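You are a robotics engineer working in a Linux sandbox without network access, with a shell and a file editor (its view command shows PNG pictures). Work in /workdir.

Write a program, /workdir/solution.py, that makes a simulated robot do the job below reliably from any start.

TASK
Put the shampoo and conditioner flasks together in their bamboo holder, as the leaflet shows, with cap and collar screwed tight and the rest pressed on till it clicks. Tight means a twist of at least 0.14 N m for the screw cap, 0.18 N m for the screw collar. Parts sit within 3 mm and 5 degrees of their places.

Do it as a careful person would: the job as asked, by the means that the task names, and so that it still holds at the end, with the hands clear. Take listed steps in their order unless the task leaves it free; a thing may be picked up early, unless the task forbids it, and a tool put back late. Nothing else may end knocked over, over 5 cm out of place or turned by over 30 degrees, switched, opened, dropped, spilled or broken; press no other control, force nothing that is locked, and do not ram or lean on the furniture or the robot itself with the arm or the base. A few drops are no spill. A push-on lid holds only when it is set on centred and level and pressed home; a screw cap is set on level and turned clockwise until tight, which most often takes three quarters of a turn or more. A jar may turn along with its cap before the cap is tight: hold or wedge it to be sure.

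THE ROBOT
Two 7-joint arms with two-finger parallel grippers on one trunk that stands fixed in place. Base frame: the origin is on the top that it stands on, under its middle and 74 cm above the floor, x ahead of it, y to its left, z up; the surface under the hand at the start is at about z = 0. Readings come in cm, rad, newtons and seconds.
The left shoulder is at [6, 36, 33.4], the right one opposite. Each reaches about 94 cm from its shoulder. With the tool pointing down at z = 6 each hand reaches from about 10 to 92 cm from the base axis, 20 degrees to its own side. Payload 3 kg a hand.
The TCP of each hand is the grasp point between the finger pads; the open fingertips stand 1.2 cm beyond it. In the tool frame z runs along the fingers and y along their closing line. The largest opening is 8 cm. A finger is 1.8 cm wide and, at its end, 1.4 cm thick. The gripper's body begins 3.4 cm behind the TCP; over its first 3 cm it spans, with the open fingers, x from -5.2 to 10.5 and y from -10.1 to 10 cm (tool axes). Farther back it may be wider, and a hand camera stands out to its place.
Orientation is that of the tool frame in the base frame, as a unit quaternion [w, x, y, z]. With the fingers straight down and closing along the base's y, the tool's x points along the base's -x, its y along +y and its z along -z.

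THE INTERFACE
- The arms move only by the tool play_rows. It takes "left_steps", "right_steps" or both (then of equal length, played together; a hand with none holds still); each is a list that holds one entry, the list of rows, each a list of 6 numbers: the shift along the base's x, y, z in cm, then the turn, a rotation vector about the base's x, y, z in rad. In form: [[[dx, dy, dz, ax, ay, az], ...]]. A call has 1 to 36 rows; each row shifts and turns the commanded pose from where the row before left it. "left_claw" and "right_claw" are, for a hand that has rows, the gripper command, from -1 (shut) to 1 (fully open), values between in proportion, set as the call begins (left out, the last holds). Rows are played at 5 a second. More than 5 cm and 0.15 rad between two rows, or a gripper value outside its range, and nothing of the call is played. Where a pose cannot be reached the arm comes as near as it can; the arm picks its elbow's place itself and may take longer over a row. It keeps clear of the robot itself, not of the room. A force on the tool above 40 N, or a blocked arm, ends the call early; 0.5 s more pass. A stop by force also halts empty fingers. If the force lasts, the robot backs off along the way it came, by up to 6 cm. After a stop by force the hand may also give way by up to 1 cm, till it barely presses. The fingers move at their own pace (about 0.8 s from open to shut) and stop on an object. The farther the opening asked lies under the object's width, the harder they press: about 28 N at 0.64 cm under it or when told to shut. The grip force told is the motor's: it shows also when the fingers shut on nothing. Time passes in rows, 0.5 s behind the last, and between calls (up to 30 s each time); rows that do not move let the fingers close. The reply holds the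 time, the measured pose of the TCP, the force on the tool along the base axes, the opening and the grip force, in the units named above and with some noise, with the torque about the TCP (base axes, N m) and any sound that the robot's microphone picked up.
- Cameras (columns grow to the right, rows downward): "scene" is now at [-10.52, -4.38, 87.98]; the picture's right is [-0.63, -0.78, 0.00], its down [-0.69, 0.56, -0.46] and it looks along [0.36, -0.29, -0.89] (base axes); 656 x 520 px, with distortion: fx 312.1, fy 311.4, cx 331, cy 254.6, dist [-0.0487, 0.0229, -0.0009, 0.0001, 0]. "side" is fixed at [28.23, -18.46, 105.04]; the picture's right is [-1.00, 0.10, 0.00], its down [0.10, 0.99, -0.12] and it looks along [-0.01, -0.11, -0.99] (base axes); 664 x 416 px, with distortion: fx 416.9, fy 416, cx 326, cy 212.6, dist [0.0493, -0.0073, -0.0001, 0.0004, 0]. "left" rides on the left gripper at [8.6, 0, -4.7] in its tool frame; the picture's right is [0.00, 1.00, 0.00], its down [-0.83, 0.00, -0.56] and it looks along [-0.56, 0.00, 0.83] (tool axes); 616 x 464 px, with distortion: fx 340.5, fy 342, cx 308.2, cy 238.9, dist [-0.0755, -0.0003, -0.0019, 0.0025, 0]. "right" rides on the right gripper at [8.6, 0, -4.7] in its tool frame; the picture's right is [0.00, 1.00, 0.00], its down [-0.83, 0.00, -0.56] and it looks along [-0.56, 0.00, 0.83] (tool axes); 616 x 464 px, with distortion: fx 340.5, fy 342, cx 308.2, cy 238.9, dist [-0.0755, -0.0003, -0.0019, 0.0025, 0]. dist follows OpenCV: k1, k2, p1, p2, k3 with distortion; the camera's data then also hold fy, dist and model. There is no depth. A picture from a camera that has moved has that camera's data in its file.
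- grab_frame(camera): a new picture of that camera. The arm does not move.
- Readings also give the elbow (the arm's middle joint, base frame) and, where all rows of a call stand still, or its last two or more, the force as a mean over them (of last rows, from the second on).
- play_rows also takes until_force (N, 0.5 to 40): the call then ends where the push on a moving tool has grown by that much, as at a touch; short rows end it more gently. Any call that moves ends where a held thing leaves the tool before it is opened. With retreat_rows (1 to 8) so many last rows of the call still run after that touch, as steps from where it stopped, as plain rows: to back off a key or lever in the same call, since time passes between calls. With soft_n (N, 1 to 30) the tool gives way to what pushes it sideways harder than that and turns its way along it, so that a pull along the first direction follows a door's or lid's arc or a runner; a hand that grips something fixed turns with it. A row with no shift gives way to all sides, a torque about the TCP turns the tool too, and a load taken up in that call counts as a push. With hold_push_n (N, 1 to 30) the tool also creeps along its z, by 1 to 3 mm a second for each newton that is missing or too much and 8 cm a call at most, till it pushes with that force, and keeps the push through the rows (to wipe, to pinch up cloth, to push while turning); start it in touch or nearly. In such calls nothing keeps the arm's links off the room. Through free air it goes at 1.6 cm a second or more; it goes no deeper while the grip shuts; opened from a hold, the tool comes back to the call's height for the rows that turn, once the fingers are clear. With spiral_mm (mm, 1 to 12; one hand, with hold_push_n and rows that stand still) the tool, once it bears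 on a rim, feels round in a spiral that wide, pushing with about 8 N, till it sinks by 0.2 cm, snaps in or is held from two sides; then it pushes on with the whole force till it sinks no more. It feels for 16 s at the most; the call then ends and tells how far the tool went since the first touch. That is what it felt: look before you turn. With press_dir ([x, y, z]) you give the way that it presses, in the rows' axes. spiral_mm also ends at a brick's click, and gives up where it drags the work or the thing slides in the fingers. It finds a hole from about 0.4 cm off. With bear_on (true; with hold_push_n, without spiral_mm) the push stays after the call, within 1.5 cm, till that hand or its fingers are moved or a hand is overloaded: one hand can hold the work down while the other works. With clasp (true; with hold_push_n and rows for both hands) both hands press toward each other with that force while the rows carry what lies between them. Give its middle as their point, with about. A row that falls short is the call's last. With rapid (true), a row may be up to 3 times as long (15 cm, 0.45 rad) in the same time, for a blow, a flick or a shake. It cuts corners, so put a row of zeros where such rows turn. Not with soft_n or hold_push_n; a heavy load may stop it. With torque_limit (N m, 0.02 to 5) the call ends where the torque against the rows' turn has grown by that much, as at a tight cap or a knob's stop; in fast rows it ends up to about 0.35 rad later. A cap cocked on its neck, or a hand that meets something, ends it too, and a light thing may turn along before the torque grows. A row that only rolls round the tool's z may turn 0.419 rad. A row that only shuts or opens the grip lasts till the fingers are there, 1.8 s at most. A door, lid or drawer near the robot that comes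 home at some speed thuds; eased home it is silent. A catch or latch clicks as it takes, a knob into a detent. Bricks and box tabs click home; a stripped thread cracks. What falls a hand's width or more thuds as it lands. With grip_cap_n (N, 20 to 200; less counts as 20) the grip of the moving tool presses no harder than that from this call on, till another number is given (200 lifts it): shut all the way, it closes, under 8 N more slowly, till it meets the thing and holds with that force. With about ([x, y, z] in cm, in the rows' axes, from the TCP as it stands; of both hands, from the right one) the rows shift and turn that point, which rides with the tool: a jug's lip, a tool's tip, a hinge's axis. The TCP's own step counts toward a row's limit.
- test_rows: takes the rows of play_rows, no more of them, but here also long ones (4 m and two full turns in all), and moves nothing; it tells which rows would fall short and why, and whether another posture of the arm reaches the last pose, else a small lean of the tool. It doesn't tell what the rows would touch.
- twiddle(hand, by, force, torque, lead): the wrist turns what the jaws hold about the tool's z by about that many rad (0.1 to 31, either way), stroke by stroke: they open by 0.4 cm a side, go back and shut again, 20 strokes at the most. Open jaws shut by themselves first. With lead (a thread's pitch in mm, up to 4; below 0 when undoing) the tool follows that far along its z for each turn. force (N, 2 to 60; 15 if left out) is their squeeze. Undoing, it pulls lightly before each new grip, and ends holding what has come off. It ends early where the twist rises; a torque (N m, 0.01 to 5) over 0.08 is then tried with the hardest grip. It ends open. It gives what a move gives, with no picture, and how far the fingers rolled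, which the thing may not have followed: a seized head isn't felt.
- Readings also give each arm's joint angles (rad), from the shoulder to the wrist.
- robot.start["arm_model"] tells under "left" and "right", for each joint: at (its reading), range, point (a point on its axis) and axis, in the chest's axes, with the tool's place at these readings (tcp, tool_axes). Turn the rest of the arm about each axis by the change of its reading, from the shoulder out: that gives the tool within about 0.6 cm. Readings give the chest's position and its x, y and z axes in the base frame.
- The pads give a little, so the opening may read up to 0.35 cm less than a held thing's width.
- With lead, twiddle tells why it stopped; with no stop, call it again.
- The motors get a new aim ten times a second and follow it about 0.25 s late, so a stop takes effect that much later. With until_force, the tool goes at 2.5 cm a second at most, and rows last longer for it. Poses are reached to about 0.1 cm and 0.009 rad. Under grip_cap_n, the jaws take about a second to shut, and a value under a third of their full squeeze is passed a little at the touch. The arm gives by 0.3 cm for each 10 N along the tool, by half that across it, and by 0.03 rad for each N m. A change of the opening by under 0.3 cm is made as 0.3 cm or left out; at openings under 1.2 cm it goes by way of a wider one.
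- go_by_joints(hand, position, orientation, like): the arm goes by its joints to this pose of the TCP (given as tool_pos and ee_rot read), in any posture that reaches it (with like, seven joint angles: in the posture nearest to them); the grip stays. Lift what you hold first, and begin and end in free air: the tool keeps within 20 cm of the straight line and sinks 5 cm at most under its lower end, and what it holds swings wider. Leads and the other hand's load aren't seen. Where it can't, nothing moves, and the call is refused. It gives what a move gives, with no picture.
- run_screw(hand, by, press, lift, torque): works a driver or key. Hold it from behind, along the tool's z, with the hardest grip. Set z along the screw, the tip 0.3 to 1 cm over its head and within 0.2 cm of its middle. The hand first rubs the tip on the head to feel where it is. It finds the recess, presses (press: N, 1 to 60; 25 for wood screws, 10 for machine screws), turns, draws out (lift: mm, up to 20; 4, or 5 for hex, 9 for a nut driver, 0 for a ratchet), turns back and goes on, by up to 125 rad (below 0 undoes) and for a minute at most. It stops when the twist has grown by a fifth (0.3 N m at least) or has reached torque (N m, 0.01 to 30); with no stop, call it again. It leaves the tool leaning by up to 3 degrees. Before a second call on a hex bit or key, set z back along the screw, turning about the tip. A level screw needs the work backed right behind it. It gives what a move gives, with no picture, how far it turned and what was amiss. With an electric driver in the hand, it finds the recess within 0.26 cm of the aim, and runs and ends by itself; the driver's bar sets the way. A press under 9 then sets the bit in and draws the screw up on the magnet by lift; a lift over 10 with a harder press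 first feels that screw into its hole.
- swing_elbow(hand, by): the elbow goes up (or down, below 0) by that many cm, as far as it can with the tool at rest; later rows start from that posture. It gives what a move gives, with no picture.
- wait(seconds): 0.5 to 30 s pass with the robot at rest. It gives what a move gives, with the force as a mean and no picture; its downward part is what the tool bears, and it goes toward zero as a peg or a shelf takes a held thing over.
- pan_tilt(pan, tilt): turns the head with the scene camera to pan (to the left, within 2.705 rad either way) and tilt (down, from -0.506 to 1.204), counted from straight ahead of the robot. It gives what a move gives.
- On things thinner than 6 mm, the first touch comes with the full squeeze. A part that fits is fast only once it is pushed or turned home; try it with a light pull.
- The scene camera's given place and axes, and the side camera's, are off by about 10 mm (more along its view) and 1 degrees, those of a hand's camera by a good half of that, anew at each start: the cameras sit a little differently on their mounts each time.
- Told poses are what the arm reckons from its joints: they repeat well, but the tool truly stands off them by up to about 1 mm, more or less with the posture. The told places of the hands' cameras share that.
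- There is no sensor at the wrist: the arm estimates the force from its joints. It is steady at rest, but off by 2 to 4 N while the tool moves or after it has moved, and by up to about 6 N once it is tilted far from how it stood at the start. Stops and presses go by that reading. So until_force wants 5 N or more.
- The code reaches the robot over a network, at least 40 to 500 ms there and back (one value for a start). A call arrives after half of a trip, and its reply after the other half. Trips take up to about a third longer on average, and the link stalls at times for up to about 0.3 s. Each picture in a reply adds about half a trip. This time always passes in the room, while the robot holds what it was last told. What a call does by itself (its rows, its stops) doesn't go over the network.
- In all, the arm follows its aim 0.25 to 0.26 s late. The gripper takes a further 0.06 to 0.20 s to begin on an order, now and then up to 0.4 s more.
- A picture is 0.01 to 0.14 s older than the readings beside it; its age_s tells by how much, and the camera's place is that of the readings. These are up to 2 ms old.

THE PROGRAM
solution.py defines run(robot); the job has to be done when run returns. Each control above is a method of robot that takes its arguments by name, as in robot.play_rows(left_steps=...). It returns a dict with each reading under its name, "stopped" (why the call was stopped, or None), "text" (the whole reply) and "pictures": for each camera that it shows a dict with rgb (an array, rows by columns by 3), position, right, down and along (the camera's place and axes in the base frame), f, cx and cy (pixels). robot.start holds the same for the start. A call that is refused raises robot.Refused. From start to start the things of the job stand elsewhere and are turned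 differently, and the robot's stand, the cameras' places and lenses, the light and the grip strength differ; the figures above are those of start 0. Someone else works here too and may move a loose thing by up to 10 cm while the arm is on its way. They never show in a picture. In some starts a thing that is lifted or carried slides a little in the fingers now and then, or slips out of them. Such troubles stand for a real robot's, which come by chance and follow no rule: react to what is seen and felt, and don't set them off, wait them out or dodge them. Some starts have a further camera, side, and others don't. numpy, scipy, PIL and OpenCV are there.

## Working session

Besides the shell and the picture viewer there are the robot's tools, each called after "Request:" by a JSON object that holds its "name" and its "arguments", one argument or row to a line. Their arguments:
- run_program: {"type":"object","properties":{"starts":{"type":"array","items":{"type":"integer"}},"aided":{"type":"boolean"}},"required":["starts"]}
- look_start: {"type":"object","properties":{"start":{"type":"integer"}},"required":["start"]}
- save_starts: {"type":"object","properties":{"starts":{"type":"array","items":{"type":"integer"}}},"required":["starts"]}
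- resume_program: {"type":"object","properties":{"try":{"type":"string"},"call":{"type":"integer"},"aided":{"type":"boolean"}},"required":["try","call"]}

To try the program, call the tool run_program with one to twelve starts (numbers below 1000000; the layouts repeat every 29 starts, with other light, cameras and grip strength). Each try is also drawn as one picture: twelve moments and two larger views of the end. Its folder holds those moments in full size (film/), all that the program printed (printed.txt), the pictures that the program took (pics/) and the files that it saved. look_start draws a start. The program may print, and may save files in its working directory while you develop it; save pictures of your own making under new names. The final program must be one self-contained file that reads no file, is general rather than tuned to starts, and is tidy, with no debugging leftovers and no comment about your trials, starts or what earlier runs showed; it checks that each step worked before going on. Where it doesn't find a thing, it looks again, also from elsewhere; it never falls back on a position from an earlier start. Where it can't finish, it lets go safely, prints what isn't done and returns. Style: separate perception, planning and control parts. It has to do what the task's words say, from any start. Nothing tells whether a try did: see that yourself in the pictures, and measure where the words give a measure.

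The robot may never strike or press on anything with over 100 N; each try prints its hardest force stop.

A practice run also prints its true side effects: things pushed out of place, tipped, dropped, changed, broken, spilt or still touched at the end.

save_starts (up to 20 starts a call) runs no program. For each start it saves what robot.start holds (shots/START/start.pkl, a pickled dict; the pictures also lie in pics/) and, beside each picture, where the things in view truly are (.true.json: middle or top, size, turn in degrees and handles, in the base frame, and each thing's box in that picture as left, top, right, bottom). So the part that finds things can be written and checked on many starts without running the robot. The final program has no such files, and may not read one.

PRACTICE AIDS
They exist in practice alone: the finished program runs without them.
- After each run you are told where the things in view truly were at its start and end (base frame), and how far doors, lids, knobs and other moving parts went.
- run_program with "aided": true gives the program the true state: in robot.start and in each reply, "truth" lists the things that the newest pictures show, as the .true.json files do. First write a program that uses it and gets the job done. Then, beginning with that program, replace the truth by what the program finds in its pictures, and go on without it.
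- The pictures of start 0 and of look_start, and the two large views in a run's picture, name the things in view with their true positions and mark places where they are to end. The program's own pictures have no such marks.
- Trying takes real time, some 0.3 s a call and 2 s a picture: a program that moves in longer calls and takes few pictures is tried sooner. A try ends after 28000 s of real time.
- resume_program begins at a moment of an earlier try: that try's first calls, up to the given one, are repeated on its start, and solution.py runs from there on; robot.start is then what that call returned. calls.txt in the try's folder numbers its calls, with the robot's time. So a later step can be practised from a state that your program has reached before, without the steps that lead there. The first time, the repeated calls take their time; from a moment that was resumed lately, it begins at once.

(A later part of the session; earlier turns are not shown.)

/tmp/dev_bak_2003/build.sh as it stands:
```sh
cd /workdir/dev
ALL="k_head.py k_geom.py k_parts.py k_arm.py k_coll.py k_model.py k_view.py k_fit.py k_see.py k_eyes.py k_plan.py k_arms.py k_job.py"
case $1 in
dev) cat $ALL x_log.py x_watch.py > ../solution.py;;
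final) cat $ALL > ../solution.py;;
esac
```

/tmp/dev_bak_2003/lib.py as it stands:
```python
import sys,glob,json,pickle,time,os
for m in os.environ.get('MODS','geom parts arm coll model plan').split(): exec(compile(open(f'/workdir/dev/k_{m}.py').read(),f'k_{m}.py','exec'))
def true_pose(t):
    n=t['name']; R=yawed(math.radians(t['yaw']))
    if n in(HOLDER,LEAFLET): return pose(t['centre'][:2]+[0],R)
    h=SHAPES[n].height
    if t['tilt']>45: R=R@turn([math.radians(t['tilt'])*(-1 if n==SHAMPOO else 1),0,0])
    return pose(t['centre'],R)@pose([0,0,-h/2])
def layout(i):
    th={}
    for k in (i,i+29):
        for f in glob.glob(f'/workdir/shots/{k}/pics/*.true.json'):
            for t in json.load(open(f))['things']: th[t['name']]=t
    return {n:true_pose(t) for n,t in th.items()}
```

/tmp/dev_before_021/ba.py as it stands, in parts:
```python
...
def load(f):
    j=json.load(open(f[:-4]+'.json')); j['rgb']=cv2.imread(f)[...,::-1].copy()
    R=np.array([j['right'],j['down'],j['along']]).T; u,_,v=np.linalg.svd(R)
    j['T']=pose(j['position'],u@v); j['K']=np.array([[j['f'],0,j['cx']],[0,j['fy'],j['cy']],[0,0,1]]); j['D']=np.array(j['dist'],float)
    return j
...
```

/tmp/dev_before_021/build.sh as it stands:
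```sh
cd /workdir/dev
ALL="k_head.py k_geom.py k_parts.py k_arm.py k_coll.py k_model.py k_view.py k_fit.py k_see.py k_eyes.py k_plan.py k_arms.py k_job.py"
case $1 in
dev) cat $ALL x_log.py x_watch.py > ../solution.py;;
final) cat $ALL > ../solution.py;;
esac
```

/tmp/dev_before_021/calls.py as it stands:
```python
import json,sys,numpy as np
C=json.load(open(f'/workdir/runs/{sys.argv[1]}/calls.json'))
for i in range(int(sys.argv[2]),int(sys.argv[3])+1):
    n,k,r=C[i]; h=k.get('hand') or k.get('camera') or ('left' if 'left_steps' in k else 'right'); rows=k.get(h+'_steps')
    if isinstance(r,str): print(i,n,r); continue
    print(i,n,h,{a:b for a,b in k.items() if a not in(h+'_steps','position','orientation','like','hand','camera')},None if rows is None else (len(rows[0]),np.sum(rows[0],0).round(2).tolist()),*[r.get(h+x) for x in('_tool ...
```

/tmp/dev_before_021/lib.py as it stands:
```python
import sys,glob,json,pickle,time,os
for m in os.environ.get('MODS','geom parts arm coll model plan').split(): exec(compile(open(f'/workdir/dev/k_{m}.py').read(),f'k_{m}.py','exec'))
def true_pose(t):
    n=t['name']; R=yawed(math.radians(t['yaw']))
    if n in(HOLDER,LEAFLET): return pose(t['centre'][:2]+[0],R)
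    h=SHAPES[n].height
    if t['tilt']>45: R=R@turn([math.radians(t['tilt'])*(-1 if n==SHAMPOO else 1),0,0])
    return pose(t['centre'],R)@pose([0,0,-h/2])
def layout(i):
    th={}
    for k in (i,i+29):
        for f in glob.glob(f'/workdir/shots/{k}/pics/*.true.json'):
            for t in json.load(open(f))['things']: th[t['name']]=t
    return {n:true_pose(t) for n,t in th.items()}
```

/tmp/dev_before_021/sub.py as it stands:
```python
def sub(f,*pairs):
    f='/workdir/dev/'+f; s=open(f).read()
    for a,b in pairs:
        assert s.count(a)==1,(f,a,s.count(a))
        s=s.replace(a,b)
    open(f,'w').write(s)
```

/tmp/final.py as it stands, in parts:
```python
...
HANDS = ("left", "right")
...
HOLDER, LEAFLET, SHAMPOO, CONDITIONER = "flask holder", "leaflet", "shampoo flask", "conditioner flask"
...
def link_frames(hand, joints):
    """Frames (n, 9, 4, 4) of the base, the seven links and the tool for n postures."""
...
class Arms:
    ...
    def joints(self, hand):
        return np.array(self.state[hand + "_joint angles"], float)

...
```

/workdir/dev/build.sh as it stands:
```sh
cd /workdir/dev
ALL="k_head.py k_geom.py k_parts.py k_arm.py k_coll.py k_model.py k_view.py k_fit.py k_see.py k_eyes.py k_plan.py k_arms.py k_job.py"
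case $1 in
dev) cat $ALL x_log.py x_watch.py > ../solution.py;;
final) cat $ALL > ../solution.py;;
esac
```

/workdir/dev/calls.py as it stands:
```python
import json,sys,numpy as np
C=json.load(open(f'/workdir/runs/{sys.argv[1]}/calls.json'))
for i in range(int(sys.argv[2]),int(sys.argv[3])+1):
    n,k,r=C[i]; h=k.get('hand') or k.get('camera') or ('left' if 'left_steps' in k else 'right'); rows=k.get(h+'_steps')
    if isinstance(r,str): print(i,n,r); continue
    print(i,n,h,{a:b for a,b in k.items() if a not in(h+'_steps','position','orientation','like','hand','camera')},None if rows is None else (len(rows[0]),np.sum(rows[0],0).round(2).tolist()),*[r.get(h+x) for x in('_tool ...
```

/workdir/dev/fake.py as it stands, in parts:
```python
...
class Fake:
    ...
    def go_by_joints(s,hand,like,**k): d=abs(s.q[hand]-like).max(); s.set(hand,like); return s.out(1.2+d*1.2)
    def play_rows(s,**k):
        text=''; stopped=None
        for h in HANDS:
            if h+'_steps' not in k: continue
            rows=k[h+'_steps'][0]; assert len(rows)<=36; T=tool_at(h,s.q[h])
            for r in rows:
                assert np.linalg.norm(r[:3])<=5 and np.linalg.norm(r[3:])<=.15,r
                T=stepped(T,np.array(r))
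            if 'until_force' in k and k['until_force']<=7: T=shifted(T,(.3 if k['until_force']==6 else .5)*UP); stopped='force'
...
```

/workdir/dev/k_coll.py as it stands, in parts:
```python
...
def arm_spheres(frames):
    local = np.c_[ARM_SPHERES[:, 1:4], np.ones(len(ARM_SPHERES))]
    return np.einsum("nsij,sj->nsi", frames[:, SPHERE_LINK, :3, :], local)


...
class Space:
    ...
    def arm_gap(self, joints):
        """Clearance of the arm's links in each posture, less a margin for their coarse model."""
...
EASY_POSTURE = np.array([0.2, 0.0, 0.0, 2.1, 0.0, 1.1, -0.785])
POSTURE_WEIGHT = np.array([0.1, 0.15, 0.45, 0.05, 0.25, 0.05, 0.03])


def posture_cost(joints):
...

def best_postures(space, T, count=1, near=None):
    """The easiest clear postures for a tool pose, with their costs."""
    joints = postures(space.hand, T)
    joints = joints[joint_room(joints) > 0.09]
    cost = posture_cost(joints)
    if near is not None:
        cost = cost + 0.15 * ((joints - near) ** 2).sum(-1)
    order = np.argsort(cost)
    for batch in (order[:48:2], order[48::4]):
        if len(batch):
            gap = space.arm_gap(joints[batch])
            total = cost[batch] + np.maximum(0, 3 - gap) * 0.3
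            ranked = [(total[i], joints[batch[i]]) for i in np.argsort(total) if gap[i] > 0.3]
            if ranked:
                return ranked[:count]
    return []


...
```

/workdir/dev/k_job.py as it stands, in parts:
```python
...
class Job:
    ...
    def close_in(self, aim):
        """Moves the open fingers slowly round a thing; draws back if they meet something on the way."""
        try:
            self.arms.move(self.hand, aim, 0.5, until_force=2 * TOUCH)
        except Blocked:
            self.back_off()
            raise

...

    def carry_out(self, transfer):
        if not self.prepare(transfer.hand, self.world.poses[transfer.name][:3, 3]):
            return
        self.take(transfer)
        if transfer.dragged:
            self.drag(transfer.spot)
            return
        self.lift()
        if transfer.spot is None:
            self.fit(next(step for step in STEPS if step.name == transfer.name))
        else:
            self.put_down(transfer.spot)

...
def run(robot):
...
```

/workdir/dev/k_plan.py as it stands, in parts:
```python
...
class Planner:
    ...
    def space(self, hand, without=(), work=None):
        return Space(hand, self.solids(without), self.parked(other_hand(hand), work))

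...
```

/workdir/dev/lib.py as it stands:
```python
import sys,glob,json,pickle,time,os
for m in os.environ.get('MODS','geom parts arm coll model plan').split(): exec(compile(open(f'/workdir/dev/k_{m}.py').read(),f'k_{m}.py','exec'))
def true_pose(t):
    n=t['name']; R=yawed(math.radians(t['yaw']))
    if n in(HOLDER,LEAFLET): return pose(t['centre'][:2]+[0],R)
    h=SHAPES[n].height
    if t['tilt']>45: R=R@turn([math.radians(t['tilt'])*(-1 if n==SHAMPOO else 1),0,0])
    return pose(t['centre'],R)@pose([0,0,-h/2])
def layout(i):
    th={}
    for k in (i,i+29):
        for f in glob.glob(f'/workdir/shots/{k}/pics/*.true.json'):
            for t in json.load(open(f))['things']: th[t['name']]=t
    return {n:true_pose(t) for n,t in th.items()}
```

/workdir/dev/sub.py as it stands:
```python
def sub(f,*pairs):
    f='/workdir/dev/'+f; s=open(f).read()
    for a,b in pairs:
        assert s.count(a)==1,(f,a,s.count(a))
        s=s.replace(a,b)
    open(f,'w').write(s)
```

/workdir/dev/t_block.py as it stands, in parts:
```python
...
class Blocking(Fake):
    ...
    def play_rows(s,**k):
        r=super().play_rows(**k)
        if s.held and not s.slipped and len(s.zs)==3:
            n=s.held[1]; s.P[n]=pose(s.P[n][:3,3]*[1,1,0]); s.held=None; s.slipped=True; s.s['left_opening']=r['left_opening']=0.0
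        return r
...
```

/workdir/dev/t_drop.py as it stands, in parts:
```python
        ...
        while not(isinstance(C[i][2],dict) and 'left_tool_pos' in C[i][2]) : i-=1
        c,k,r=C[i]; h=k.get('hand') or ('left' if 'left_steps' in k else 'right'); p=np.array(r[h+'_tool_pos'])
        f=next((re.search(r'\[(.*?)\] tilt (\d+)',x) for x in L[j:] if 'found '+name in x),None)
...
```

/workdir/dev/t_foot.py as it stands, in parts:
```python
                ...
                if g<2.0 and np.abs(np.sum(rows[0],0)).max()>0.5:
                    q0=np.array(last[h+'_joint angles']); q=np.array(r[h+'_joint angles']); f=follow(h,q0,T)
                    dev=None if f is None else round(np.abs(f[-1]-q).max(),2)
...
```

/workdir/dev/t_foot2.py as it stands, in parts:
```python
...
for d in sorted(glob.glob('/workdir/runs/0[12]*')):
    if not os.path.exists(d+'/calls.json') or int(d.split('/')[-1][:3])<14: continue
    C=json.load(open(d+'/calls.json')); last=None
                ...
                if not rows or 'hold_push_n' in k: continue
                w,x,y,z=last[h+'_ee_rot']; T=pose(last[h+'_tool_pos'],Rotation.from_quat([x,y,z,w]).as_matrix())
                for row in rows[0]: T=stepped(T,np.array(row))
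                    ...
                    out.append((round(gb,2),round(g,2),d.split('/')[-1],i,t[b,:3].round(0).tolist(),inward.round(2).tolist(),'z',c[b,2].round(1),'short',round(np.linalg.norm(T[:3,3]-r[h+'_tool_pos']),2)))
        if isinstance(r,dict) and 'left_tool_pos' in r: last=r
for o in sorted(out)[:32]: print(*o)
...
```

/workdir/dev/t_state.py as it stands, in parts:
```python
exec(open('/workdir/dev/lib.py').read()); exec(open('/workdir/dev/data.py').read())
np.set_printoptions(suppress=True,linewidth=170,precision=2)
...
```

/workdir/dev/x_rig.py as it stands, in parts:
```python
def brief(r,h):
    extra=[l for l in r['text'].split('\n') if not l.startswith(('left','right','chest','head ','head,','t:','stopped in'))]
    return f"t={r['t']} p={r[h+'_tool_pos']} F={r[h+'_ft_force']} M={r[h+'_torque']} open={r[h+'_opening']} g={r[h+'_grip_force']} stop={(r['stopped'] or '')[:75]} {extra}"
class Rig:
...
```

```bash
cd /workdir; cat > dev/t_wrap.py <<'E'
exec(open('/workdir/dev/lib.py').read()); np.set_printoptions(suppress=True,precision=1,linewidth=200)
for f in sorted(glob.glob('/workdir/runs/02*/calls.json')):
    C=json.load(open(f)); run=f.split('/')[-2]; L=[l for l in open(f.replace('calls.json','log.txt')) if l.startswith('#') and 'carry_out' in l]; shown=set()
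    for i,(n,k,r) in enumerate(C):
        if isinstance(r,str) or 'left_tool_pos' not in r: continue
        for h in HANDS:
            p=r[h+'_tool_pos']
            if p[2]>85 and i>12:
                l=[l for l in L if int(l.split()[0][1:])<=i]
                if l and l[-1] not in shown:
                    shown.add(l[-1]); print(run,i,h,p,'held' if r[h+'_opening']>.6 and r[h+'_grip_force']>5 else '',l[-1].strip()[:130])
                    j=next((j for j in range(int(l[-1].split()[0][1:])+1,len(C)) if 'until_force' in C[j][1]),None)
                    if j:
                        hh='left' if 'left_steps' in C[j][1] else 'right'; q=C[j][2][hh+'_joint angles']; F=link_frames(hh,q)[0]; print('     ',np.round(q,2).tolist(),'elbow',F[4,:3,3],'wrist',F[6,:3,3])
E
python3 dev/t_wrap.py
```

```text
023_start172 269 right [-4.27, -18.4, 101.97]  #252 t=478.2 carry_out nozzle insert right cost 6.3 lean 15 at [ 6.6 21.6  2.4] spot [42. 12.  0.]
      [0.9, 0.74, 0.52, 2.13, -1.11, 0.23, 0.5] elbow [ 19.4 -12.6  51.9] wrist [14.  10.1 20.3]
023_start172 277 right [-0.82, -26.18, 95.12]  #273 t=517.9 carry_out nozzle insert right cost 14.4 lean 27 at [ 2.2 23.4  2.4] spot [36.  6.  0.]
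      [1.23, 0.76, 0.22, 1.96, -1.82, -0.07, 1.36] elbow [13.4 -9.4 50.8] wrist [13.2 14.8 19.9]
023_start181 496 left [-1.38, 15.64, 92.85]  #490 t=979.7 carry_out short flask top left cost 12.2 lean 0 at [  2.5 -19.2   1.7] spot [26. -4.  0.]
      [-0.37, -1.24, 2.0, 2.05, 1.43, 1.05, -0.46] elbow [-20.2  17.9  40.6] wrist [ -3.5 -12.7  22.5]
025_start167 213 right [-38.39, 9.97, 91.76] held #182 t=379.0 carry_out nozzle insert right cost 5.3 lean 0 at [ 4.  16.8  2.3] spot None
      [-0.27, -1.38, 1.89, 2.13, 1.57, 1.2, -1.59] elbow [-22.3 -20.   36.8] wrist [-2.2 10.8 23. ]
025_start169 66 left [8.87, -15.83, 104.95]  #62 t=120.7 carry_out neck plug left cost 2.7 lean 0 at [  0.9 -17.7   2.1] spot None
      [-0.26, -1.29, 1.94, 2.1, 1.5, 1.12, -0.99] elbow [-22.1  20.4  39.2] wrist [ -5.  -11.   22.9]
025_start242 523 left [42.72, 12.78, 86.04] held #505 t=1078.2 carry_out tall flask top left cost 10.4 lean 15 at [22.6 -2.1  2.7] spot [16.  6.  0.]
      [0.86, 0.38, 0.29, 2.58, 0.69, 0.25, -2.22] elbow [16.5 20.  59.9] wrist [19.7  4.2 24.1]
025_start242 565 left [19.62, 1.0, 85.06]  #561 t=1207.8 carry_out tall flask top left cost 2.2 lean 20 at [16.8  5.5  4.2] spot None
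      [0.8, 0.22, 0.43, 2.74, -0.86, 0.54, -0.25] elbow [13.5 23.4 62.6] wrist [15.8  7.7 26.7]
```

```bash
cd /workdir; grep -n "" runs/025_start242/log.txt | sed -n '/#505 /,/#58/p' | cut -c1-190 | head -30; python3 dev/calls.py 025_start242 512 566 | awk 'NR%2' | cut -c1-200 | sed 's/play_rows//; s/([0-9]*, \[[^]]*\])//'; cat dev/fake.py | head -120; cat dev/fakeall.sh
```

```text
207:#505 t=1078.2 carry_out tall flask top left cost 10.4 lean 15 at [22.6 -2.1  2.7] spot [16.  6.  0.]
208:   v83 sight tall flask top by [-0.07 -0.05 -0.01] 
209:  #510 play_rows left {'until_force': 14.0} t=1093.5 p=[22.52, -2.19, 2.68] F=[0.1, 0.6, -0.3] o=8.01  
210:   v84 sight tall flask top by [-0.4   0.16 -0.07] 
211:#517 t=1102.5 put_down 
212:   v85 held tall flask top by [0.09 0.02 0.13] [-11. -11.   3.] 
213:  #558 play_rows left {'until_force': 6.0} t=1205.0 p=[16.39, 5.65, 4.0] F=[0.8, -0.8, -1.0] o=6.66 stopped in row 7 TOUCH 
214:   v86 sight tall flask top by [ 0.84 -0.54 -0.2 ] 
215:#561 t=1207.8 carry_out tall flask top left cost 2.2 lean 20 at [16.8  5.5  4.2] spot None
216:   v87 sight tall flask top by [-0.1   0.07  0.  ] 
217:  #577 play_rows left {'until_force': 14.0} t=1246.2 p=[16.81, 5.49, 4.28] F=[-1.2, 0.5, -1.3] o=5.7  
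218:   v88 sight tall flask top by [ 0.02 -0.04 -0.05] 
219:#582 t=1252.5 fit tall flask top
512  left {}  [22.53, -2.11, 2.73] [1.8, 0.3, -0.4] 8.01 [0.878, 0.374, 0.281, 2.583, 0.672, 0.246, -2.204] 
514  left {}  [22.49, -2.08, 2.62] [-0.5, 1.1, -0.8] 8.01 [0.859, 0.379, 0.298, 2.585, 0.689, 0.237, -2.225] 
516  left {}  [22.53, -2.06, 3.45] [-0.1, 0.3, -1.6] 6.72 [0.864, 0.347, 0.291, 2.595, 0.677, 0.258, -2.208] 
518  left {}  [32.24, -8.63, 18.98] [0.2, 1.6, -1.9] 6.72 [0.792, 0.089, 0.208, 2.414, 0.581, 0.545, -1.967] 
520  left {}  [45.23, -9.12, 46.14] [0.1, 0.3, -2.5] 6.72 [0.654, -0.124, 0.113, 2.03, 0.534, 0.857, -1.682] 
522  left {}  [47.08, 3.56, 74.73] [0.8, 0.7, -1.5] 6.72 [0.607, -0.33, -0.065, 1.644, 0.485, 1.159, -1.395] 
524  left {}  [34.39, 23.4, 95.65] [2.1, 0.9, -3.1] 6.72 [0.494, -0.534, -0.183, 1.25, 0.431, 1.484, -1.103] 
526  left {}  [16.29, 38.17, 102.69] [2.4, 0.4, -3.1] 6.72 [0.426, -0.702, -0.279, 0.949, 0.384, 1.724, -0.878] 
528  left {}  [1.14, 61.72, 98.56] [2.6, 0.7, -1.4] 6.72 [0.049, -0.833, -0.567, 0.897, 0.101, 1.733, -0.576] 
530 go_by_joints left {} None [-4.56, 63.85, 97.06] [0.4, 1.7, -2.3] 6.72 [-0.192, -0.752, -0.782, 0.862, 0.337, 1.775, -0.628] 
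532  left {}  [-28.75, 67.58, 90.47] [-0.2, -0.8, -1.3] 6.72 [-0.75, -0.517, -1.087, 0.897, 0.012, 1.562, 0.093] 
534  left {}  [-39.37, 58.97, 88.85] [0.2, 1.4, -1.5] 6.66 [-1.166, -0.25, -1.356, 0.904, 0.286, 1.506, 0.201] 
536 go_by_joints left {} None [-45.94, 45.91, 88.65] [1.2, 1.0, -1.5] 6.66 [-1.55, 0.03, -1.634, 0.888, 0.548, 1.497, 0.337] 
538  left {}  [-41.95, 17.16, 93.19] [0.6, 1.3, -2.3] 6.66 [-1.801, 0.244, -2.084, 0.927, 0.354, 1.312, 0.841] 
540 go_by_joints left {} None [-32.6, 8.0, 98.02] [2.5, 1.8, -2.7] 6.66 [-2.318, 0.522, -2.269, 0.913, 0.585, 1.285, 1.026] 
542 go_by_joints left {} None [-25.21, 5.99, 102.3] [2.4, 0.0, -3.8] 6.66 [-2.569, 0.684, -2.443, 0.929, 0.602, 1.215, 1.218] 
544  left {}  [2.83, 0.41, 112.17] [0.7, 2.5, -3.3] 6.66 [-2.447, 0.379, -2.672, 0.948, 0.489, 0.841, 1.011] 
546  left {}  [12.93, -9.06, 103.26] [1.6, 1.1, -2.3] 6.66 [-2.574, 0.307, -2.641, 1.091, 0.595, 0.92, 0.878] 
548  left {}  [26.21, -21.7, 77.68] [2.1, 2.8, -3.5] 6.66 [-2.548, 0.113, -2.641, 1.395, 0.506, 1.019, 0.723] 
550  left {}  [28.22, -23.36, 45.19] [1.5, 1.1, -1.7] 6.66 [-2.532, -0.099, -2.621, 1.745, 0.424, 1.115, 0.529] 
552  left {}  [18.95, -11.3, 18.44] [0.7, 1.4, -1.8] 6.66 [-2.519, -0.328, -2.601, 2.101, 0.335, 1.222, 0.325] 
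554  left {}  [18.8, -6.9, 14.64] [-0.4, -0.2, -1.8] 6.66 [-2.536, -0.386, -2.63, 2.15, 0.302, 1.269, 0.3] 
556 grab_frame left {} None None None None None 
558  left {'until_force': 6.0}  [16.39, 5.65, 4.0] [0.8, -0.8, -1.0] 6.66 [-2.567, -0.693, -2.761, 2.204, 0.227, 1.408, 0.321] stopped in row 7 (left h
560  left {}  [23.75, 1.44, 7.2] [1.2, 0.7, -2.2] 8.01 [-2.58, -0.742, -2.789, 1.941, 0.187, 1.628, 0.347] 
562  left {'left_claw': 0.41500000000000004}  [23.71, 1.44, 7.19] [1.3, 0.7, -2.2] 5.7 [-2.58, -0.742, -2.789, 1.943, 0.187, 1.628, 0.347] 
564 go_by_joints left {} None [36.79, -10.03, 46.95] [-0.1, 0.7, -0.8] 5.7 [-2.63, -0.26, -2.625, 1.372, -0.003, 1.873, 0.093] 
566 go_by_joints left {} None [8.99, 14.22, 100.89] [1.9, -0.4, -2.5] 5.7 [-2.587, 0.361, -2.456, 0.572, -0.476, 1.937, -0.23] 
"""Kinematic stand-in for the robot: catches planning errors before a real try."""
import sys,json,pickle,glob,os
os.system('true')
D='/workdir/dev/'
exec(''.join(open(D+f+'.py').read() for f in 'k_geom k_parts k_arm k_coll k_model k_plan x_eyes k_arms k_job x_log'.split()))
src=open(D+'lib.py').read(); exec(src[src.index('def true_pose'):])
class Fake:
    offline=True
    class Refused(Exception): pass
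    def __init__(s,n):
        s.start=pickle.load(open(f'/workdir/shots/{n}/start.pkl','rb')); s.s=dict(s.start); s.s['text']=''; s.P=layout(n); s.held=None; s.on={}
        if os.environ.get('TUMBLE'):
            rg=np.random.default_rng(n+int(os.environ['TUMBLE']))
            for k in rg.permutation(10)[:3]:
                m=STEPS[k].name; sh=SHAPES[m]; r=sh.rests[1+rg.integers(len(sh.rests)-1)] if k>1 else sh.rests[1]
                for _ in range(50):
                    T=pose(middle_of(m,s.P[m])*[1,1,0],yawed(rg.uniform(0,7)))@r.pose; pts=apply(T,sh.hull)
                    if min(so.distance(pts).min() for so in [x for o,X in s.P.items() if o!=m for x in solids_of(o,X)]+CAMERA_MAST+ARM_FEET)>.3: s.P[m]=T; print('TUMBLED',m,round(math.degrees(r.tilt))); break
        s.q={h:np.array(s.s[h+'_joint angles']) for h in HANDS}; s.scene=s.start['pictures']['scene']
        for h in HANDS: s.set(h,s.q[h])
    def set(s,h,q):
        s.q[h]=np.array(q); T=tool_at(h,q); s.s[h+'_joint angles']=list(q); s.s[h+'_tool_pos']=T[:3,3].round(2).tolist(); s.s[h+'_ee_rot']=np.roll(Rotation.from_matrix(T[:3,:3]).as_quat(),1).tolist()
        if s.held and s.held[0]==h:
            s.P[s.held[1]]=T@s.held[2]; s.zs.append(T[:3,3])
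            if os.environ.get('PINCH') and s.held[1]=='tall flask top' and len(s.zs)==5 and not getattr(s,'pinch',0): s.pinch=1; s.s[h+'_opening']=.2; s.held=(h,s.held[1],pose([0,-1,5.5],turn([PI*0,0,0]))@pose([0,0,0],turn([PI,0,0]))@pose([0,0,6.4],turn([PI,0,0]))@pose([0,0,0]))
    def out(s,dt,**k): s.s['t']=round(s.s['t']+dt,1); return dict(s.s,**k)
    def go_by_joints(s,hand,like,**k): d=abs(s.q[hand]-like).max(); s.set(hand,like); return s.out(1.2+d*1.2)
    def play_rows(s,**k):
        text=''; stopped=None
        for h in HANDS:
            if h+'_steps' not in k: continue
            rows=k[h+'_steps'][0]; assert len(rows)<=36; T=tool_at(h,s.q[h])
            for r in rows:
                assert np.linalg.norm(r[:3])<=5 and np.linalg.norm(r[3:])<=.15,r
                T=stepped(T,np.array(r))
            if 'until_force' in k and k['until_force']<=7: T=shifted(T,(.3 if k['until_force']==6 else .5)*UP); stopped='force'
            if 'hold_push_n' in k and k['hold_push_n']>20: text='heard: snap'
            w=[s.q[h]]; X=tool_at(h,s.q[h])
            for r in rows[:-1]:
                X=stepped(X,np.array(r)); w=w if w is None else follow(h,w[-1],X)
            w=w if w is None else follow(h,w[-1],T)
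            if w is None: print('FAKE: short',T[:3,3].round(1),s.q[h].round(2)); stopped='short'; continue
            s.set(h,w[-1])
            if h+'_claw' in k:
                o=(k[h+'_claw']+1)*4; assert 0<=o<=8
                if o==0:
                    d,n=min((min(float(so.distance(T[:3,3]+.4*T[:3,2])) for so in solids_of(n,X)),n) for n,X in s.P.items())
                    if d<.5: s.held=(h,n,inverse(T)@s.P[n]); o=2.2 if n==HOLDER else float(np.ptp(apply(s.P[n],SHAPES[n].hull)@T[:3,1])); s.zs=[T[:3,3]]
                    if s.held and getattr(s,'pinch',0)==1: o=.2
                else:
                    if s.held and s.held[1]!=HOLDER:
                        m=s.held[1]; X=s.P[m]; sh=SHAPES[m]
                        if apply(X,sh.hull)[:,2].min()<1:
                            r=sh.rest_for(X); R=X[:3,:3]; side=unit(R[2,:2]) if sh.round else np.array([0,math.copysign(1,R[2,1])])
                            up=R@np.r_[math.sin(r.tilt)*side,math.cos(r.tilt)]; f=math.acos(min(1,up[2]))
                            s.P[m]=pose(middle_of(m,X)*[1,1,0])@sh.grounded(turn(f*unit(np.cross(up,UP)))@R)
                            if f>.05 or r.tilt>0: print(f'FELL {math.degrees(f):.0f}->{math.degrees(r.tilt):.0f}')
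                    if s.held: z=np.array(s.zs); open('/tmp/carry.txt','a').write(f'{z[-1,2]} {z[:,2].max()} {np.linalg.norm(z[0,:2]-z[-1,:2])}\n'); s.pinch=2*getattr(s,'pinch',0)
                    s.held=None
                s.s[h+'_opening']=o
        return s.out(.8+.2*len(rows),text=text,stopped=stopped)
    def twiddle(s,**k): return s.out(25,stopped='the twist at the wrist rose to the torque asked for')
    def grab_frame(s,camera):
        p=s.scene
        if camera!='scene':
            C=tool_at(camera,s.q[camera])@pose(CAMERA_PLACE,np.c_[[0,1,0],unit([-.83,0,-.56]),CAMERA_SIGHT]); p=dict(position=C[:3,3],right=C[:3,0],down=C[:3,1],along=C[:3,2])
        C=pose(p['position'],np.c_[p['right'],p['down'],p['along']]); tr=[]; s.s['t']+=.5
        for n,T in s.P.items():
            m=middle_of(n,T); x=apply(inverse(C),m)
            if x[2]>0 and abs(x[0]/x[2])<1 and abs(x[1]/x[2])<.8: tr.append(dict(name=n,T=T,centre=m,tilt=round(math.degrees(tilt_of(T))),yaw=0,foot_top_z=0))
        return dict(pictures={camera:p},truth=tr,text='')
if __name__=='__main__':
    for a in sys.argv[1:]: print('=====',a); LAST['n']=0; run(Fake(int(a)))
export OMP_NUM_THREADS=1; cd /workdir
(python3 dev/fake.py $(seq 0 2 28) > /tmp/f1.txt 2>&1 &  python3 dev/fake.py $(seq 1 2 27) > /tmp/f2.txt 2>&1; wait)
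cat /tmp/f1.txt /tmp/f2.txt | grep -v -E "^   |^  #|^#|^Both" | cut -c1-150 | uniq -c | awk '{if ($2=="=====") printf "\n%s:", $3; else {if ($1==1) $1=""; printf " %s;", $0}}'; echo
```

```bash
cd /workdir/dev; python3 - <<'E'
from sub import sub
sub('k_coll.py',('''POSTURE_WEIGHT = np.array([0.1, 0.15, 0.45, 0.05, 0.25, 0.05, 0.03])
''','''POSTURE_WEIGHT = np.array([0.1, 0.15, 0.45, 0.05, 0.25, 0.05, 0.03])
DETOUR = 18.0       # cost of a posture to which the only way leads over the mast
'''),
('''def best_postures(space, T, count=1, near=None):''','''def roundabout(hand, joints):
    """Which postures reach round behind the mast, or have the shoulder turned over."""
    centres = arm_spheres(link_frames(hand, joints))
    return ((centres[..., 0] < -6) & (np.abs(centres[..., 1]) < 6)).any(1) | (np.abs(joints[:, 2]) > 2.3)


def best_postures(space, T, count=1, near=None):'''),
('''    order = np.argsort(cost)
    for batch in (order[:48:2], order[48::4]):
        if len(batch):
            gap = space.arm_gap(joints[batch])
            total = cost[batch] + np.maximum(0, 3 - gap) * 0.3
            ranked = [(total[i], joints[batch[i]]) for i in np.argsort(total) if gap[i] > 0.3]
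            if ranked:
                return ranked[:count]
    return []
''','''    order, clear = np.argsort(cost), []
    for batch in (order[:48:2], order[48::4]):
        if len(batch) and all(total >= DETOUR for total, _ in clear):
            gap = space.arm_gap(joints[batch])
            totals = cost[batch] + np.maximum(0, 3 - gap) * 0.3 + DETOUR * roundabout(space.hand, joints[batch])
            clear += zip(totals[gap > 0.3], joints[batch][gap > 0.3])
    return sorted(clear, key=lambda entry: entry[0])[:count]
'''))
s=open('fake.py').read()
s=s.replace("if s.held: z=np.array(s.zs);","if s.held: z=np.array(s.zs); (z[:,2].max()>50 or z[:,0].min()<-5) and print('HIGH',s.held[1],z[:,2].max().round(),z[:,0].min().round()); s.held[1]==HOLDER and print('DRAG',np.linalg.norm(z[0]-z[-1]).round(1));")
open('fake.py','w').write(s)
E
cd ..; cp /tmp/f1.txt /tmp/f1_old.txt; cp /tmp/f2.txt /tmp/f2_old.txt; (bash dev/fakeall.sh > /tmp/fakeall.txt 2>&1 &) ; sleep 570; cat /tmp/fakeall.txt
```

```text
(no output)
```

```bash
sleep 200; while pgrep -f fake.py >/dev/null; do sleep 5; done; sleep 1; cat /tmp/fakeall.txt | cut -c1-260; echo OLD; cat /tmp/f1_old.txt /tmp/f2_old.txt | grep -E "^=====|^cpu" | paste - - | awk '{printf "%s:%s/%s ", $2,$4,$7}'
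```

```text
0:  FELL 9->0;       2 FELL 0->90;  cpu 45 robot time 755.1 views 0 calls 445 MB 97;
2:  DRAG 4.0;  FELL 3->0;  cpu 35 robot time 647.4 views 0 calls 357 MB 100;
4:  FELL 0->90;  FELL 6->0;  cpu 38 robot time 658.9 views 0 calls 375 MB 101;
6:  FELL 0->90;  FELL 9->0;  FELL 0->90;  cpu 38 robot time 688.4 views 0 calls 398 MB 101;
8:  FELL 0->90;  FELL 6->0;  cpu 41 robot time 681.8 views 0 calls 402 MB 101;
10:  FELL 10->0;  FELL 7->0;  cpu 42 robot time 744.4 views 0 calls 437 MB 101;
12:  FELL 0->90;  FELL 10->0;  FELL 0->90;  cpu 34 robot time 659.3 views 0 calls 385 MB 101;
14:  FELL 0->90;  FELL 10->0;  cpu 24 robot time 553.1 views 0 calls 311 MB 101;
16:  FELL 9->0;  cpu 25 robot time 571.0 views 0 calls 320 MB 101;
18:       2 FELL 0->90;  cpu 36 robot time 624.4 views 0 calls 356 MB 101;
20:  FELL 10->0;  FELL 0->90;  FELL 6->0;  HIGH short flask top 110.0 -26.0;  cpu 39 robot time 710.4 views 0 calls 397 MB 101;
22:  FELL 10->0;  FELL 7->0;  cpu 25 robot time 639.2 views 0 calls 357 MB 101;
24:  FELL 3->0;  FELL 8->0;  cpu 33 robot time 667.3 views 0 calls 393 MB 101;
26:       2 FELL 0->90;  cpu 33 robot time 586.7 views 0 calls 342 MB 101;
28:  DRAG 4.0;  FELL 6->0;  cpu 70 robot time 668.0 views 0 calls 385 MB 101;
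1:  FELL 0->90;  cpu 29 robot time 604.3 views 0 calls 345 MB 97;
3:  FELL 0->90;  cpu 37 robot time 654.7 views 0 calls 380 MB 100;
5:       2 FELL 0->90;  cpu 32 robot time 663.6 views 0 calls 382 MB 101;
7:  FELL 0->90;  FELL 10->0;  cpu 39 robot time 677.3 views 0 calls 391 MB 101;
9:  FELL 0->90;  cpu 57 robot time 713.1 views 0 calls 422 MB 101;
11:  FELL 0->90;  DRAG 7.0;  FELL 5->0;  cpu 68 robot time 733.6 views 0 calls 420 MB 101;
13:  FELL 0->90;  cpu 33 robot time 577.8 views 0 calls 333 MB 101;
15:  FELL 5->90;  FELL 6->0;  cpu 57 robot time 732.2 views 0 calls 432 MB 101;
17:  FELL 3->0;  FELL 0->90;  FELL 6->0;  cpu 41 robot time 704.3 views 0 calls 405 MB 101;
19:  FELL 0->90;  FELL 3->0;  cpu 29 robot time 541.3 views 0 calls 317 MB 101;
21:  FELL 9->0;  FELL 0->90;  FELL 6->0;  cpu 41 robot time 665.3 views 0 calls 382 MB 101;
23:       2 FELL 3->0;  cpu 32 robot time 691.5 views 0 calls 396 MB 101;
25:       2 FELL 0->90;  cpu 37 robot time 638.0 views 0 calls 370 MB 101;
27:  cpu 37 robot time 689.8 views 0 calls 393 MB 101;
OLD
0:47/755.7 2:36/647.4 4:40/658.9 6:40/688.4 8:43/681.8 10:42/744.6 12:35/659.3 14:24/553.1 16:26/571.0 18:37/624.4 20:42/710.4 22:29/639.2 24:35/684.3 26:35/586.7 28:75/668.0 1:30/604.3 3:39/654.7 5:32/663.6 7:41/678.0 9:58/713.3 11:69/733.1 13:34/577.8 15:57/732.2 17:44/701.7 19:33/541.3 21:46/665.3 23:34/691.1 25:39/638.0 27:40/680.8 
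```

```bash
cd /workdir; sed -n '/===== 20/,/===== 22/p' /tmp/f1.txt | grep -E "short|HIGH" | cut -c1-170; cat > /tmp/t20.py <<'E'
import sys; sys.argv=['x']
exec(open('/workdir/dev/fake.py').read().rsplit("if __name__",1)[0])
np.set_printoptions(suppress=True,precision=2,linewidth=200)
_p=plan_route
def plan_route(space,start,goal,tool,low=False):
    r=_p(space,start,goal,tool,low)
    if r is not None:
        w=np.vstack([np.linspace(a,b,20) for a,b in zip([start]+r,r)]); P=link_frames(space.hand,w)[:,8,:3,3]
        if P[:,2].max()>70 and low: print('ROUTE',space.hand,start,goal,P[0],P[-1],P[:,2].max(),roundabout(space.hand,np.array([start,goal])))
    return r
run(Fake(20))
E
python3 /tmp/t20.py | grep -E "ROUTE|HIGH"
```

```text
#311 t=549.1 carry_out short flask top right cost 15.3 lean 15 at [22.3 37.6  1.7] spot [24.  2.  0.]
   in hand short flask top [ 0.    0.   -0.01] 0 0
HIGH short flask top 110.0 -26.0
#372 t=668.9 carry_out short flask top right cost 0.5 lean 0 at [24.   2.   1.7] spot None
#382 t=683.0 fit short flask top
   in hand short flask top [-0.    0.   -0.01] 0 0
#395 t=707.3 confirm short flask top
   on seat short flask top [ 0.    0.01 -0.71] 0 0 0
ROUTE right [-2.21 -1.38 -2.24  0.78 -0.7   1.4  -2.12] [ 0.49  0.37  0.55  2.48 -0.11  0.58 -2.53] [22.92 37.85  6.64] [24.32  2.17  5.68] 110.2013671304781 [False False]
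HIGH short flask top 110.0 -26.0
```

```bash
cd /workdir; python3 - <<'E'
import json,glob,numpy as np
Q=[]
for f in sorted(glob.glob('runs/02*/calls.json')):
    for n,k,r in json.load(open(f)):
        if 'until_force' in k and not isinstance(r,str):
            h='left' if 'left_steps' in k else 'right'; Q.append((r[h+'_joint angles'],f[5:17],r[h+'_tool_pos']))
a=np.abs([q[0][2] for q in Q]); print(len(a),np.histogram(a,np.arange(0,3.1,.2))[0])
for q in Q:
    if abs(q[0][2])>1.4: print(np.round(q[0],1).tolist(),q[1],q[2])
E
```

```text
1323 [700 388 137  57  15  15   3   1   0   3   0   1   1   2   0]
[-0.8, -0.6, 2.3, 2.7, 1.4, 0.4, -2.8] 021_start153 [15.9, -1.91, 1.59]
[0.5, 1.7, 1.5, 1.3, -1.3, 1.4, -1.6] 021_start174 [18.69, -31.12, 2.64]
[-0.4, -1.2, 2.0, 2.0, 1.4, 1.1, -0.5] 023_start181 [2.34, -19.19, 1.76]
[-1.4, -0.4, 2.7, 2.7, 1.2, 0.2, -3.5] 024_start162 [23.66, 6.32, 1.97]
[-0.3, -1.4, 1.9, 2.1, 1.6, 1.2, -1.6] 025_start167 [4.08, 16.9, 2.26]
[-1.2, -0.4, 2.5, 2.7, 1.3, 0.3, -2.0] 025_start168 [24.63, 6.55, 1.98]
[-0.3, -1.3, 1.9, 2.1, 1.5, 1.1, -1.0] 025_start169 [0.85, -17.47, 2.21]
[-2.6, -0.7, -2.8, 2.2, 0.2, 1.4, 0.3] 025_start242 [16.39, 5.65, 4.0]
```

```bash
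cd /workdir/dev; python3 - <<'E'
from sub import sub
sub('k_coll.py',('''    centres = arm_spheres(link_frames(hand, joints))
    return ((centres[..., 0] < -6) & (np.abs(centres[..., 1]) < 6)).any(1) | (np.abs(joints[:, 2]) > 2.3)
''','''    centres = arm_spheres(link_frames(hand, joints))
    behind = (centres[..., 0] < -6) & (np.abs(centres[..., 1]) < 6)
    return behind.any(1) | ((np.abs(joints[:, 0]) > 1.9) & (joints[:, 1] < 0))
'''))
E
cd ..; python3 /tmp/t20.py | grep -E "ROUTE|HIGH|short|cpu" | cut -c1-150 & TUMBLE=1 python3 dev/fake.py 7 | grep -E "HIGH|cpu|Not done|Stopped|Error"; wait
```

```text
#311 t=549.1 carry_out short flask top left cost 15.5 lean 48 at [22.5 37.7  1.7] spot [24.  2.  0.]
   in hand short flask top [-0. -0. -0.] 0 0
#341 t=601.5 carry_out short flask top right cost 1.7 lean 0 at [24.   2.   1.7] spot None
#356 t=626.0 fit short flask top
   in hand short flask top [ 0. -0. -0.] 0 0
#369 t=649.7 confirm short flask top
   on seat short flask top [ 0.    0.01 -0.7 ] 0 0 0
cpu 35 robot time 654.1 views 0 calls 371 MB 97
cpu 50 robot time 784.2 views 0 calls 455 MB 97
```

```bash
cd /workdir; bash dev/build.sh dev; python3 -c "import solution" && echo built; (bash dev/fakeall.sh > /tmp/fakeall.txt 2>&1 &)
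```

```text
built
```

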